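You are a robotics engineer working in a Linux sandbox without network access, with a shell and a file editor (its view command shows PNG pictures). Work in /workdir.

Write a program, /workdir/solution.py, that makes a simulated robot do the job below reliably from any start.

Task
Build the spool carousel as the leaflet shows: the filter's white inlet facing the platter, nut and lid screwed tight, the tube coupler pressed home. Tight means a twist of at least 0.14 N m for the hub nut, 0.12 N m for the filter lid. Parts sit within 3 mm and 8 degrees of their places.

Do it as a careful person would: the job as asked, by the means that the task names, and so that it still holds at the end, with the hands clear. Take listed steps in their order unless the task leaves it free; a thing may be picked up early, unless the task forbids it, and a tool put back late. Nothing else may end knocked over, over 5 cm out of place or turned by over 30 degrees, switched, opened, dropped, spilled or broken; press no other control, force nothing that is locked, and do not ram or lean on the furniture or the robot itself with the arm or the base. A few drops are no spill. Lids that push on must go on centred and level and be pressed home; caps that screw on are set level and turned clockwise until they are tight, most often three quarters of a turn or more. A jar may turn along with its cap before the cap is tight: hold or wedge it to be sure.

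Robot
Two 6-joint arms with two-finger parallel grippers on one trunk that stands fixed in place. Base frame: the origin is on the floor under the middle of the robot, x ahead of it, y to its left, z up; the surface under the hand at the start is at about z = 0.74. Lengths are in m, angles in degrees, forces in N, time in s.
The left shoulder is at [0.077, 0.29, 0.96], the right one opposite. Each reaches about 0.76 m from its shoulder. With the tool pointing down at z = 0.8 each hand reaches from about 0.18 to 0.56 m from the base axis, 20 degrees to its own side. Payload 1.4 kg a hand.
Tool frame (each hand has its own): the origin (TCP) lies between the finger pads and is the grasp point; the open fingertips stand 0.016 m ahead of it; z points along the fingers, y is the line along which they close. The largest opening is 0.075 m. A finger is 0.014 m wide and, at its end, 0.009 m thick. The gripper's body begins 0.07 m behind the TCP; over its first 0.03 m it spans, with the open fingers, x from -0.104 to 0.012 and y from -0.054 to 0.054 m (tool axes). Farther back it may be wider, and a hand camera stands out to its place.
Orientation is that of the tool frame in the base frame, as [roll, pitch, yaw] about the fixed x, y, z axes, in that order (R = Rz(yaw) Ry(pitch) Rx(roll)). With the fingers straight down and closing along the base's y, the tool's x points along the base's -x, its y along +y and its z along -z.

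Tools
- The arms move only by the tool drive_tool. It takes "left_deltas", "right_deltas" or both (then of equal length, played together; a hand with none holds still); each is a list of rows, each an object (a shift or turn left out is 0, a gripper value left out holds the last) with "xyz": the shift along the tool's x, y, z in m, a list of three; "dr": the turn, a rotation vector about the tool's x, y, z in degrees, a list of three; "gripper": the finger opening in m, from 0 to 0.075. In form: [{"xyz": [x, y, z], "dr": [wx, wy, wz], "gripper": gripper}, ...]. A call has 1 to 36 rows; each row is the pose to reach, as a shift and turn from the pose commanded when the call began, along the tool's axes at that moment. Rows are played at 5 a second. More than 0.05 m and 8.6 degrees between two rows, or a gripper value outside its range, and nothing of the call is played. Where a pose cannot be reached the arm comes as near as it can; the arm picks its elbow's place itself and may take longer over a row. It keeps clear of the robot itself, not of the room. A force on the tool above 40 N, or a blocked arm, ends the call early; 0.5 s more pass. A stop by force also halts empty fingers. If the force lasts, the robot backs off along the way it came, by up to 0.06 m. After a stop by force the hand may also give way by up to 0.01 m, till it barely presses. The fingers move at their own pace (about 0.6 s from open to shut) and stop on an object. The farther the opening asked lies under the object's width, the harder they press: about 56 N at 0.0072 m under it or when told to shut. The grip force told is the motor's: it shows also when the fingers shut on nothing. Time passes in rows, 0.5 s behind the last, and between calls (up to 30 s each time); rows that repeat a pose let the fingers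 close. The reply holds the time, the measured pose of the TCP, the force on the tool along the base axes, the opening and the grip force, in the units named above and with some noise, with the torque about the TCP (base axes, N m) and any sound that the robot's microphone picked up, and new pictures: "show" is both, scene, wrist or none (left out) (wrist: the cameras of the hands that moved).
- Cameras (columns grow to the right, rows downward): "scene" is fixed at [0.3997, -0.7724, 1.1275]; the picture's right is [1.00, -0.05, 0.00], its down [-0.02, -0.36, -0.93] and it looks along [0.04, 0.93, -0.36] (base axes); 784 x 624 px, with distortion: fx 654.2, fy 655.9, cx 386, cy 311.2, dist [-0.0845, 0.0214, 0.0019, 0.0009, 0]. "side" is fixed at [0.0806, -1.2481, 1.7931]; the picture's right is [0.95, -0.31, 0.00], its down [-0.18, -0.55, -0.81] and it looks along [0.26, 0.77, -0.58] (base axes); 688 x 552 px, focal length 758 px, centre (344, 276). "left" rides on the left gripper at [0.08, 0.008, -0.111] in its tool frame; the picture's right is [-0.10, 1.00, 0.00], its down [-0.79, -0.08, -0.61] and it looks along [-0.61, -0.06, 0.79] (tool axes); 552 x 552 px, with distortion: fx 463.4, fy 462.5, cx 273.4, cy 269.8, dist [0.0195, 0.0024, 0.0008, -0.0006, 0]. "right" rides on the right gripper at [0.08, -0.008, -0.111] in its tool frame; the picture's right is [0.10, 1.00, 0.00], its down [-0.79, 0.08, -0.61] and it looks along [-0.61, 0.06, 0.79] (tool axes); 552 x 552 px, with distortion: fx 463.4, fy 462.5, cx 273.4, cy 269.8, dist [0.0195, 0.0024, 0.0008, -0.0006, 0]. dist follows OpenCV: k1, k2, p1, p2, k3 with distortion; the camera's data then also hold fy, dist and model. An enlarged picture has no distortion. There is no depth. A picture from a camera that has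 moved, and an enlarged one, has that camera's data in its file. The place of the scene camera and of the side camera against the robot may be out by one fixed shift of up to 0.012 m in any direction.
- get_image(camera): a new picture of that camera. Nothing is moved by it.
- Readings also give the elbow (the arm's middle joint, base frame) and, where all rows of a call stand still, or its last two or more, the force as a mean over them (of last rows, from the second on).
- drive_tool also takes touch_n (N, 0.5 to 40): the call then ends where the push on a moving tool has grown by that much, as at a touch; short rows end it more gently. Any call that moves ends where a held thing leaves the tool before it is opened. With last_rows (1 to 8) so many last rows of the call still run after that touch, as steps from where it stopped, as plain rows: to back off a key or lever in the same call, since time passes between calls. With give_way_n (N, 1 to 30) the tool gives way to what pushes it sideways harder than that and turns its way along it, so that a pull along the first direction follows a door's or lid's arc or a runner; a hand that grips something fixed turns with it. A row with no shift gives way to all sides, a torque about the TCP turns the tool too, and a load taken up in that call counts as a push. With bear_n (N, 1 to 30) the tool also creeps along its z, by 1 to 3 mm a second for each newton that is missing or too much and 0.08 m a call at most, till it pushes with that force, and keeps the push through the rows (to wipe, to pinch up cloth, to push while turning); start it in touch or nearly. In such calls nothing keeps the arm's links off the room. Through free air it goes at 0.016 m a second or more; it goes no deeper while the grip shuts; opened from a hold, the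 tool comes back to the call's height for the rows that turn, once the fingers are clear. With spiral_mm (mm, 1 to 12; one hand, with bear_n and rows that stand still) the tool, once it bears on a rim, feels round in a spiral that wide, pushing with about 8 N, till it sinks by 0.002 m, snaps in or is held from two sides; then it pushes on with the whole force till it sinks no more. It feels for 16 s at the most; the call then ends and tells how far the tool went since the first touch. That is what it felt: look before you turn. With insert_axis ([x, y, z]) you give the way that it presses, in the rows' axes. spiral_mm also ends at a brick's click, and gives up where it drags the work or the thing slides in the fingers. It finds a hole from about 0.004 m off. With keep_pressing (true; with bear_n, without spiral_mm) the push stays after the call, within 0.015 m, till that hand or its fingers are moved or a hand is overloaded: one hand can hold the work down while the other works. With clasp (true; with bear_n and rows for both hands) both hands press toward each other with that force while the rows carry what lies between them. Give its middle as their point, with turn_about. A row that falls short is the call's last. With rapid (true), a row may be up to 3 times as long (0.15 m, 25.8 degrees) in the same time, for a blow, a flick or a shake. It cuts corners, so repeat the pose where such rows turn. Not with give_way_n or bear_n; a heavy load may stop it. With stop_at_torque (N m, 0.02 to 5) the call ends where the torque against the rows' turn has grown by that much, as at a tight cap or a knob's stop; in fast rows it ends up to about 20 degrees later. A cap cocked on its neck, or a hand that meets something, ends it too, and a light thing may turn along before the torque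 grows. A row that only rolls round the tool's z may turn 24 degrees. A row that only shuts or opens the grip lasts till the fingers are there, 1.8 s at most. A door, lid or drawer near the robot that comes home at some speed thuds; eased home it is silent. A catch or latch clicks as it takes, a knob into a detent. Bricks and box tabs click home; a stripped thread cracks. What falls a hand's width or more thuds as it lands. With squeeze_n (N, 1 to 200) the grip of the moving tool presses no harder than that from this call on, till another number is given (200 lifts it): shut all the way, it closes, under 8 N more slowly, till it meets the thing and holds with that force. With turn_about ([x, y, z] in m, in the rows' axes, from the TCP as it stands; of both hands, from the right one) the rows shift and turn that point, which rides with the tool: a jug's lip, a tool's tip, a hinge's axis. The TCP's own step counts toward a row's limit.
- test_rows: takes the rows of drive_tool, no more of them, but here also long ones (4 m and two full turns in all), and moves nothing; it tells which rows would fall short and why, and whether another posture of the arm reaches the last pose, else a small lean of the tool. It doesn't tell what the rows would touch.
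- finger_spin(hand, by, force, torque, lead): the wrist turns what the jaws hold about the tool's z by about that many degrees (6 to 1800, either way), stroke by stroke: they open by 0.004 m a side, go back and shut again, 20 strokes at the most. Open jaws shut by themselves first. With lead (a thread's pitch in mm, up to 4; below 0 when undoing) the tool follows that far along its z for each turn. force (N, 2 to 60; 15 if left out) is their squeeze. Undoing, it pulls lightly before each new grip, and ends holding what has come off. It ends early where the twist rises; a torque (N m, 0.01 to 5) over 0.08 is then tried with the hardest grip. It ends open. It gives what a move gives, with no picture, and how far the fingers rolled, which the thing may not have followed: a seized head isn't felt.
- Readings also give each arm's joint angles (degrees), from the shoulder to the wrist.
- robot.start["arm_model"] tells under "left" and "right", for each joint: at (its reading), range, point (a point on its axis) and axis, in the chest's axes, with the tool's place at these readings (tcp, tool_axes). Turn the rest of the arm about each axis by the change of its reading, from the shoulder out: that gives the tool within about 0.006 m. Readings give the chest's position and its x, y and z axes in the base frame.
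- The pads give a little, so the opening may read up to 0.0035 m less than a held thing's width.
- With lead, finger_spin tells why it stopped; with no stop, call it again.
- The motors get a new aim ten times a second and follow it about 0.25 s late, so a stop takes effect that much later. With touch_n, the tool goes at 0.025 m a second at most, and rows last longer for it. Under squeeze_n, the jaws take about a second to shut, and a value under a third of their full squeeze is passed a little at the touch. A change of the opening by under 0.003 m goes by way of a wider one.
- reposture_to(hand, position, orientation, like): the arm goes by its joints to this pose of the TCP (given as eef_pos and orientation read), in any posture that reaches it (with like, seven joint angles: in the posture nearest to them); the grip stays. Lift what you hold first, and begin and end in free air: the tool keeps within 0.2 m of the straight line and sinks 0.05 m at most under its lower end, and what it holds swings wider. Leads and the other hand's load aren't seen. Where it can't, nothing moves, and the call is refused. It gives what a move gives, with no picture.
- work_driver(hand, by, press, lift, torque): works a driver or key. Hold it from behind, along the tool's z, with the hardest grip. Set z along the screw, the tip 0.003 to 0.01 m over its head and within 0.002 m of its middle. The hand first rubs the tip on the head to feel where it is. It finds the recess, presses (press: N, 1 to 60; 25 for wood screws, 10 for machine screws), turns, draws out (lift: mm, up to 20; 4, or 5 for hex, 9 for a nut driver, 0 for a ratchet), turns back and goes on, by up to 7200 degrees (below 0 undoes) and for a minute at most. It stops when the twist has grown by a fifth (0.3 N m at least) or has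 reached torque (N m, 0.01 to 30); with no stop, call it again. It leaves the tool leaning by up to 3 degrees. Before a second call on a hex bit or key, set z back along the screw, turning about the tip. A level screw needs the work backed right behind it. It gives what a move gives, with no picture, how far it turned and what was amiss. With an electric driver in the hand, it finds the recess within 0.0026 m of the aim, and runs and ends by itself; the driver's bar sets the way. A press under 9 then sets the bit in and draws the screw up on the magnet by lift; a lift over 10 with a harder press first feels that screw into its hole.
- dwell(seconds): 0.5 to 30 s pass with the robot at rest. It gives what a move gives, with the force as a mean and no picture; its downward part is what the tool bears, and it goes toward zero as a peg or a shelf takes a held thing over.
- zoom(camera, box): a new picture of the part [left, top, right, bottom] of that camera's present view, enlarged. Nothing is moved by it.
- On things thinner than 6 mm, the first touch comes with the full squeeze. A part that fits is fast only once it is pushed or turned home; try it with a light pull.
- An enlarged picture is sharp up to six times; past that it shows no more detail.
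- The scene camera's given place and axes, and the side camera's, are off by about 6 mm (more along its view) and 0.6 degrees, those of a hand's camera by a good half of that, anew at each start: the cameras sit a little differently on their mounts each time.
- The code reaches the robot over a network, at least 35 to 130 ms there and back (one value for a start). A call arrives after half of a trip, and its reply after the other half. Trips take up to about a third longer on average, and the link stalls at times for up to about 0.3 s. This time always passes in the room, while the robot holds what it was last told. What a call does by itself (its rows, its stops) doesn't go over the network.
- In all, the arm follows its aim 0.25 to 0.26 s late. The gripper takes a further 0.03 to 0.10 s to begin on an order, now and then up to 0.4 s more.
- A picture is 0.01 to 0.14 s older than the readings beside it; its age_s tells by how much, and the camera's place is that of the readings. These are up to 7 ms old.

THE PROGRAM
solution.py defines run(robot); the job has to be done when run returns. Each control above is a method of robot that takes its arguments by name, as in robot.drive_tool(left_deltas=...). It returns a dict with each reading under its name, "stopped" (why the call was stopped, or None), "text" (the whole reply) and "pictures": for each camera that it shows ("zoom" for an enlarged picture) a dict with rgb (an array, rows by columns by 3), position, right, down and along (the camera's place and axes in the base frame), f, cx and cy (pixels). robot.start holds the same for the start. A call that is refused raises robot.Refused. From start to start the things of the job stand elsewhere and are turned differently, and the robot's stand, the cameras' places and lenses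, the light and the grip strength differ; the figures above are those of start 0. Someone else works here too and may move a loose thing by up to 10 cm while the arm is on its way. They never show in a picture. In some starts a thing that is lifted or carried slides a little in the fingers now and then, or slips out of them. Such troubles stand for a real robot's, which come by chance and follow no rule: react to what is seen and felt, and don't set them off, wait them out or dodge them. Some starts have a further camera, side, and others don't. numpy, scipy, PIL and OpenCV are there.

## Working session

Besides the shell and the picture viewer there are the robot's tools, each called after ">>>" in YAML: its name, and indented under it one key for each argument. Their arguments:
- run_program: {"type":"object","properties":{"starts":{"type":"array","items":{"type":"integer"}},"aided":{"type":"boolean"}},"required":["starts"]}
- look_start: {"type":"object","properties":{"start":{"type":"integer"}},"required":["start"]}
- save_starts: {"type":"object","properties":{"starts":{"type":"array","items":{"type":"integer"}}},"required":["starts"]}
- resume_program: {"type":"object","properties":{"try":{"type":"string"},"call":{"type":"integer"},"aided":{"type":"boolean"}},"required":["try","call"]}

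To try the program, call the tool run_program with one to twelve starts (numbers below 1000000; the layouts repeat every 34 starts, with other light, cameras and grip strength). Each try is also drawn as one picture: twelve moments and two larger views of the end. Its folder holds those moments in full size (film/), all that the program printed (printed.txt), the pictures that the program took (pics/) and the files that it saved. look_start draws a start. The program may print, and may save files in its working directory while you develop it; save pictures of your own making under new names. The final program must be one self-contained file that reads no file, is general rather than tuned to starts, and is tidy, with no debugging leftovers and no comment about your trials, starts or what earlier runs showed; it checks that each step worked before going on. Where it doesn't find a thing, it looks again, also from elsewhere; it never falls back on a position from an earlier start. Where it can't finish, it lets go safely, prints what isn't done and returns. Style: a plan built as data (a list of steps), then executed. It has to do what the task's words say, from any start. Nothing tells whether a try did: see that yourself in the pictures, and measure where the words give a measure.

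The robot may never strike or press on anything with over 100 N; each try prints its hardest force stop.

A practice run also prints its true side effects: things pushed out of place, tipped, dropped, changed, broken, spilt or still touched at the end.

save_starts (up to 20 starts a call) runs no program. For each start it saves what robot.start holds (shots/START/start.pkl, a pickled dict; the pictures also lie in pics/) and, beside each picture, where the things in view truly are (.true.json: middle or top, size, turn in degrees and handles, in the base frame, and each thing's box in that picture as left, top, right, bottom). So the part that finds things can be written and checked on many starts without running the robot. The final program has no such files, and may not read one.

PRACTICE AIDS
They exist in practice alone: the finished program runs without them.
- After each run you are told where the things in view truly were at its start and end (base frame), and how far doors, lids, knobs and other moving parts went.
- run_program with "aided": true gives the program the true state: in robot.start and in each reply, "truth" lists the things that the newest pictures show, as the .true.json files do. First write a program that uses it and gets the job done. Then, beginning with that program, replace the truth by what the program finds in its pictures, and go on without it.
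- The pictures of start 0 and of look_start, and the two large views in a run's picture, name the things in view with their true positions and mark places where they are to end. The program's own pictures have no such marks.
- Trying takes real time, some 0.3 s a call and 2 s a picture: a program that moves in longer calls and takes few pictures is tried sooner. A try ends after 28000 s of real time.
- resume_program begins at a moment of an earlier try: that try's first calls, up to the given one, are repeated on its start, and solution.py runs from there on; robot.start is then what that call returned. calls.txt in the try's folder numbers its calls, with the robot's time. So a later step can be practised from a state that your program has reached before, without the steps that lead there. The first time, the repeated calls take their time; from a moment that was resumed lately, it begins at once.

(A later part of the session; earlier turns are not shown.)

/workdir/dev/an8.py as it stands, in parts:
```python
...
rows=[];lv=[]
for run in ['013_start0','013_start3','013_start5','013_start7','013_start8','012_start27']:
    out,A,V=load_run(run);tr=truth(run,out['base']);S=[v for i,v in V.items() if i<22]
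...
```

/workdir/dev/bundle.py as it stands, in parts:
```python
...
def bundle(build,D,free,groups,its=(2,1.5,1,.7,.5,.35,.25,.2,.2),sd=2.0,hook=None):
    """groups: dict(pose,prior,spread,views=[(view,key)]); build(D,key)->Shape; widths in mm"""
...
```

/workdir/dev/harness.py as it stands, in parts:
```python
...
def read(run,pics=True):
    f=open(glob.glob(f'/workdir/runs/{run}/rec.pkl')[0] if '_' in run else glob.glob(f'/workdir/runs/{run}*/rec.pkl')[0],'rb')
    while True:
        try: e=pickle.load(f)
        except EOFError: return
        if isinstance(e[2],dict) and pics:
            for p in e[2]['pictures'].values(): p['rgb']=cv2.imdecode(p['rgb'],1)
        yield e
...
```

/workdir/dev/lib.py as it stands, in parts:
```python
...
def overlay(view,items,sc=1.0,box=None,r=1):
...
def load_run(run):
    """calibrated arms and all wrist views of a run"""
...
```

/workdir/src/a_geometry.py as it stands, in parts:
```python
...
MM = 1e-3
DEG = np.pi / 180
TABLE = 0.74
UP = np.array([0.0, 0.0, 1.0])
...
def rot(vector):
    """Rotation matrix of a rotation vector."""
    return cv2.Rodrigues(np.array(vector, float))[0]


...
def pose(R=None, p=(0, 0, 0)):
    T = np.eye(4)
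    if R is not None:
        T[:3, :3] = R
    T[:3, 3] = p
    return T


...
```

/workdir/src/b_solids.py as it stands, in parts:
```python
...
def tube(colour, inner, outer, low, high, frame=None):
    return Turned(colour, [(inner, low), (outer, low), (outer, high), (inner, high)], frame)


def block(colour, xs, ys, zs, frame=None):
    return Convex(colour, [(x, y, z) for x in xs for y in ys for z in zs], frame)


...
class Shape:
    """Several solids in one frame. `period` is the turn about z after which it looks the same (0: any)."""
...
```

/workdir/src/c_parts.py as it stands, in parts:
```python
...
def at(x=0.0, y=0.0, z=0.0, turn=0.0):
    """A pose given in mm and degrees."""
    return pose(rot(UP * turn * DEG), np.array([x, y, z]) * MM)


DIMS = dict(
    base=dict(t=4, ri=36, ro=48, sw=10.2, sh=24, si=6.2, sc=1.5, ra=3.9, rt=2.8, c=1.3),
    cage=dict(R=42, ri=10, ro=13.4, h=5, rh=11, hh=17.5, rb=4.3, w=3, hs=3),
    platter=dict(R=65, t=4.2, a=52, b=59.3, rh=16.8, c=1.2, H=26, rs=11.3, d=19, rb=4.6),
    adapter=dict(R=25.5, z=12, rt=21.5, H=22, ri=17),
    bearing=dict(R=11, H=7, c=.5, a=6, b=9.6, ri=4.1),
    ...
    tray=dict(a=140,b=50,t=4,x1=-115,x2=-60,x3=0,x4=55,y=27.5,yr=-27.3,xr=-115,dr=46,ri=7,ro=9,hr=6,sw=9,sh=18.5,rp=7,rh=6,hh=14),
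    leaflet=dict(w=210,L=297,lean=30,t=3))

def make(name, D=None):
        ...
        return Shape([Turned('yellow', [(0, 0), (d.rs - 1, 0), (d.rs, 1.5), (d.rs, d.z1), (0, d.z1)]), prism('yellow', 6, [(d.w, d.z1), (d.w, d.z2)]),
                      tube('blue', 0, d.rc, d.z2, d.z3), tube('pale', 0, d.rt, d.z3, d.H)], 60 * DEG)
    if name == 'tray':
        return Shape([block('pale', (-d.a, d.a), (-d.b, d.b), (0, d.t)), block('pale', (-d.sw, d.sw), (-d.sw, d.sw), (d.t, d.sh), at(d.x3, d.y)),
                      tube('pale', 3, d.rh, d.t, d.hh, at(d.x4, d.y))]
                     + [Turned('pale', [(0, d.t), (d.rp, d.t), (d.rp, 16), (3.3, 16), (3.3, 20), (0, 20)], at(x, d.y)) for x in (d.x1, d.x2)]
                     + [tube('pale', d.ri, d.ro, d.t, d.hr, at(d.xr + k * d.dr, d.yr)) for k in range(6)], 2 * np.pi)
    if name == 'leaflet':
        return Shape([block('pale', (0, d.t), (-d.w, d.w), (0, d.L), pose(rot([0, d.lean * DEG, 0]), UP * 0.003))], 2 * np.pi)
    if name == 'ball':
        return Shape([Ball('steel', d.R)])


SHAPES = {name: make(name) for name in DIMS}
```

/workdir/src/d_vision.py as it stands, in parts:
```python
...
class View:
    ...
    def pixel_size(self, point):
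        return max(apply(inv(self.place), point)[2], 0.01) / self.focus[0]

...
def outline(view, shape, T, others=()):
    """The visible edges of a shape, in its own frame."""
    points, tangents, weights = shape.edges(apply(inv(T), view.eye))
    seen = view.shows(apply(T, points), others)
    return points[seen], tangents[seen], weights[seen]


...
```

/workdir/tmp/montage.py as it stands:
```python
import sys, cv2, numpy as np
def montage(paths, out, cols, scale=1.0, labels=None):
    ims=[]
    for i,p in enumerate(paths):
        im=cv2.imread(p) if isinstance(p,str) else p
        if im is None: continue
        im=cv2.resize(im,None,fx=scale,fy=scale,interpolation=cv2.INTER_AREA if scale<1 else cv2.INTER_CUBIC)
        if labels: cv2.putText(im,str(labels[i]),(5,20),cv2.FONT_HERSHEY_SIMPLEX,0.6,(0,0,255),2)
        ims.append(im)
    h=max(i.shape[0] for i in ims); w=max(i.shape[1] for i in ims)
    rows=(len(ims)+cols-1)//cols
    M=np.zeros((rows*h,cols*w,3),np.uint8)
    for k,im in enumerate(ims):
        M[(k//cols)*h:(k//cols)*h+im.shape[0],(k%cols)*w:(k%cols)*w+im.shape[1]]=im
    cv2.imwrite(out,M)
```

View /workdir/tmp/a.png

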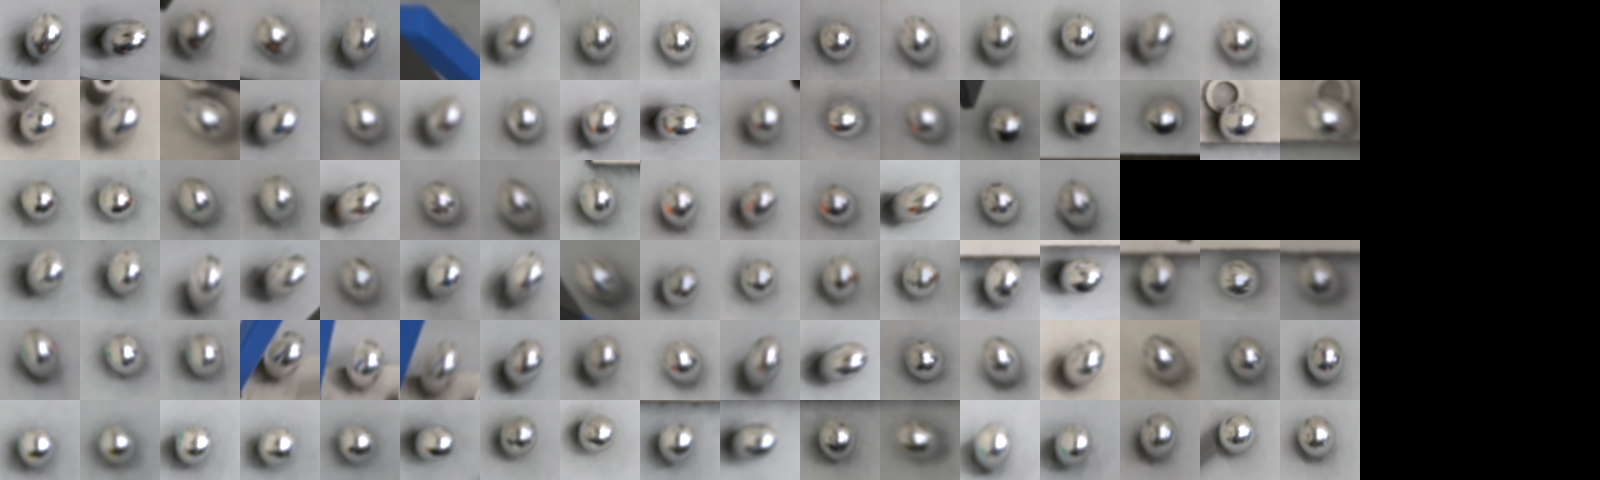

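View /workdir/tmp/b.png

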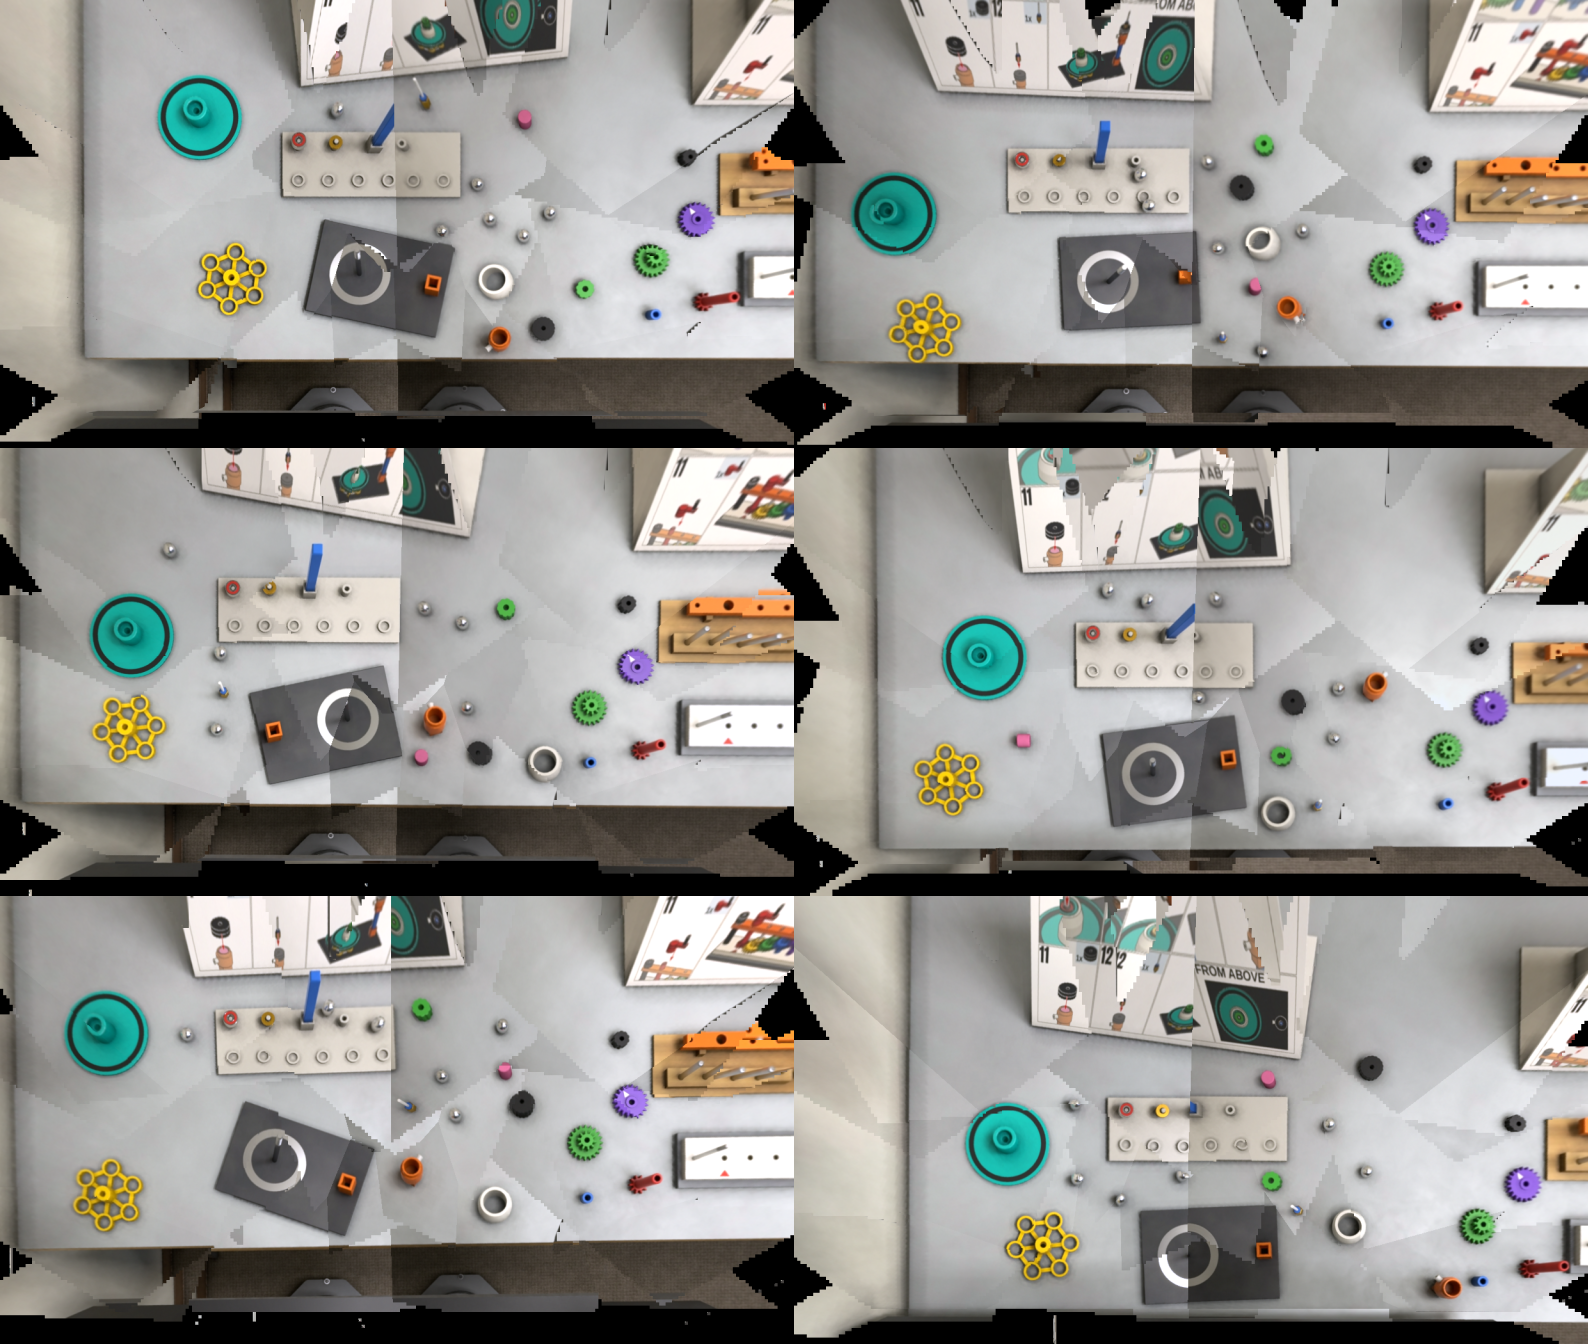

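```bash
cd /workdir && python3 - <<'E'
p=open('src/c_parts.py').read()
p=p.replace("leaflet=dict(w=210,L=297,lean=30,t=3))","leaflet=dict(y0=-125,y1=295,L=297,lean=30,t=3,z=3,a=-105,b=-4,c=10,d=77,e=43.5,r=31,oy=-38))")
p=p.replace("""        return Shape([block('pale', (0, d.t), (-d.w, d.w), (0, d.L), pose(rot([0, d.lean * DEG, 0]), UP * 0.003))], 2 * np.pi)""",
"""        sheet = pose(rot([0, (d.lean - 90) * DEG, 0]), UP * d.z * MM)
        return Shape([block('pale', (0, d.L), (d.y0, d.y1), (-d.t, 0), sheet), block('dark', (d.c, d.d), (d.a, d.b), (0, 0.05), sheet),
                      tube('teal', 12, d.r, 0.05, 0.1, sheet @ at(d.e, d.oy))], 2 * np.pi)""")
open('src/c_parts.py','w').write(p)
E
cat > dev/an9.py <<'E'
from lib import *
out,A,V=load_run('012_start27');S=[v for i,v in V.items() if i<22]
T=pose(rot(UP*-7*DEG),[.555,-.045,TABLE])
ims=[overlay(v,[(SHAPES['leaflet'],T)],1) for v in S if len(outline(v,SHAPES['leaflet'],T)[0])>60]
montage(ims[:6],'/workdir/tmp/a.png',3)
E
cd dev && cat bundle.py dims2.py && python3 an9.py
```

```text
from lib import *
from scipy.spatial import cKDTree
def bundle(build,D,free,groups,its=(2,1.5,1,.7,.5,.35,.25,.2,.2),sd=2.0,hook=None):
    """groups: dict(pose,prior,spread,views=[(view,key)]); build(D,key)->Shape; widths in mm"""
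    D0=dict(D)
    for wd in its:
        keys={k for g in groups for _,k in g['views']}
        S0={k:build(D,k) for k in keys};S1={k:[build({**D,n:D[n]+.03},k) for n in free] for k in keys}
        H=np.diag([1/sd**2]*len(free)).astype(float);b=np.array([(D0[n]-D[n])/sd**2 for n in free]);M=[];allr=[]
        for g in groups:
            T=g['pose'];A=np.diag(1/np.square(g['spread']));a=A@difference(g['prior'],T);Bm=np.zeros((6,len(free)))
            for v,k in g['views']:
                P,Tg,w=outline(v,S0[k],T,g.get('others',()))
                if len(P)<6: continue
                size=v.pixel_size(apply(T,P.mean(0)));W=max(wd*MM/size,.8);uv,n=edge_pixels(v,T,P,Tg)
                off,st=v.steps(uv,n,np.ceil(2*W));me=np.where(st>2,np.minimum(st,15),0)*np.exp(-.5*(off/W)**2);j=np.arange(len(P)),me.argmax(1)
                r=off[j];wt=w*np.clip((st[j]-2)/5,0,1)/(1+(r/(.5*W))**2)**2/(.35*W)**2*min(1,100/w.sum())
                J=np.array([((v.project(apply(nudged(T,e*1e-5),P))-uv)*n).sum(1)/1e-5 for e in np.eye(6)]).T;JG=[];eye=apply(inv(T),v.eye)
                for s in S1[k]:
                    Q=np.vstack([apply(x.frame,x.edges(apply(inv(x.frame),eye))[0]) for x in s.solids]);d,i=cKDTree(Q).query(P)
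                    JG.append(((v.project(apply(T,Q[i]))-uv)*n).sum(1)/.03*(d<.1*MM))
                JG=np.array(JG).T.reshape(len(P),-1)
                A=A+J.T@(J*wt[:,None]);a=a+J.T@(wt*r);Bm+=J.T@(JG*wt[:,None]);H+=JG.T@(JG*wt[:,None]);b+=JG.T@(wt*r);allr+=list(abs(r*size*1e3)[(st[j]>4)&(w>.9)])
            Ai=np.linalg.inv(A);H-=Bm.T@Ai@Bm;b-=Bm.T@Ai@a;M.append((Ai,Bm,a))
        d=np.linalg.solve(H,b)
        for n,x in zip(free,d): D[n]+=float(x)
        for g,(Ai,Bm,a) in zip(groups,M): g['pose']=nudged(g['pose'],Ai@(a-Bm@d))
    print('med %.3f p80 %.3f'%(np.median(allr),np.percentile(allr,80)),', '.join('%s=%.2f(%.2f)'%(n,D[n],s) for n,s in zip(free,np.sqrt(np.diag(np.linalg.inv(H))))))
    return D
from bundle import *
data={}
for run in('012_start1','012_start27'):
    out,A,V=load_run(run);data[run]=(out,V,{n:T for n,T,t in truth(run,out['base'])})
def groups(name,guess,seen=40,yaws=(0,)):
    G=[]
    for run,(out,V,tr) in data.items():
        for i,v in V.items():
            T=guess(tr);sh=SHAPES[name]
            if v.pixel_size(T[:3,3])>.95e-3 or outline(v,sh,T)[2].sum()<seen: continue
            T=slide(v,sh,T,.012)[0];f=fit_edges([v],sh,T,[.003,.003,.0007,.004,.004,.03],2*MM)
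            G.append(dict(pose=f.pose,prior=T,spread=[.003,.003,.0007,.004,.004,.03],views=[(v,0)]))
    return G
ims=[]
for name,guess,free,seen in(('cage',lambda tr:tr['cage'],'R ri ro h rh hh rb w hs',300),('platter',lambda tr:tr['platter'],'R t a b rh rs',200),('tray',lambda tr:shifted(tr['post']@at(0,-28),UP*-.006),'a b t x3 x4 y yr xr dr ri ro hr sw sh rh hh',150)):
    G=groups(name,guess,seen);print(name,len(G));D=bundle(lambda D,k:make(name,D),dict(DIMS[name]),free.split(),G,its=(3,2,1.5,1,.7,.5,.5),sd=2)
    sh=make(name,D)
    for g in G[:3]: ims.append(overlay(g['views'][0][0],[(sh,g['pose'])],4,(apply(g['pose'],sh.middle),sh.radius*1.1,640),2))
montage(ims,'../tmp/a.png',3,1)
```

View /workdir/tmp/a.png

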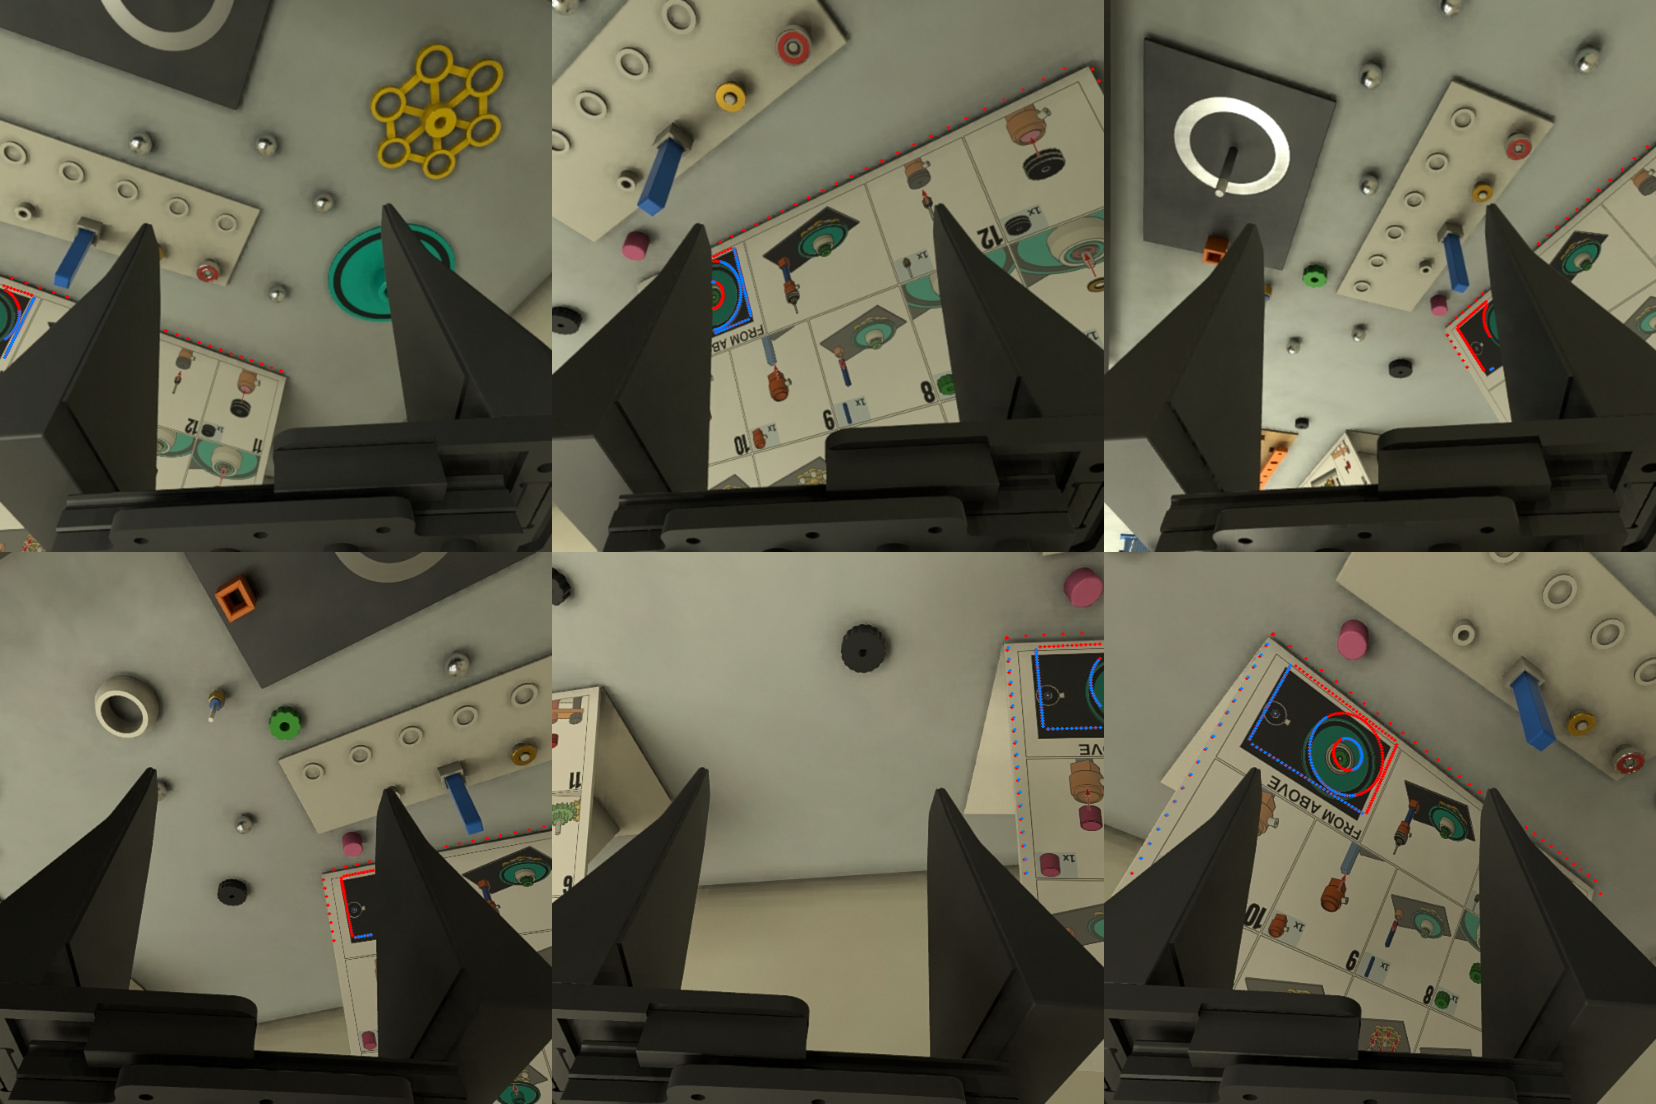

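```bash
cd /workdir && cat > dev/an9.py <<'E'
from bundle import *
G=[]
for run,r,l in(('012_start27',(.548,-.174),(.598,.248)),('013_start7',(.62,-.155),(.606,.262)),('013_start0',(.711,-.266),(.667,.15))):
    out,A,V=load_run(run);d=np.subtract(l,r);T=pose(rot(UP*(np.arctan2(d[1],d[0])-np.pi/2)),[*r,TABLE])@at(3,125)
    S=[v for i,v in V.items() if len(outline(v,SHAPES['leaflet'],T)[0])>30 and v.pixel_size(T[:3,3])<1.3e-3]
    G.append(dict(pose=T,prior=T,spread=[.01,.01,1e-5,1e-5,1e-5,.03],views=[(v,0) for v in S]))
D=bundle(lambda D,k:make('leaflet',D),dict(DIMS['leaflet']),'y1 lean z a b c d e r oy'.split(),G,its=(8,8,6,6,4,4,3,2,1.5,1,1),sd=6)
sh=make('leaflet',D)
ims=[overlay(v,[(sh,g['pose'])],1) for g in G for v,_ in sorted(g['views'],key=lambda x:-len(outline(x[0],sh,g['pose'])[0]))[:2]]
montage(ims[:6],'/workdir/tmp/a.png',3)
E
cd dev && python3 an9.py
```

```text
med 0.466 p80 1.086 y1=293.74(0.12), lean=28.26(0.10), z=3.38(0.08), a=-105.46(0.07), b=-5.27(0.08), c=11.02(0.08), d=79.74(0.09), e=45.76(0.08), r=29.45(0.03), oy=-40.16(0.07)
```

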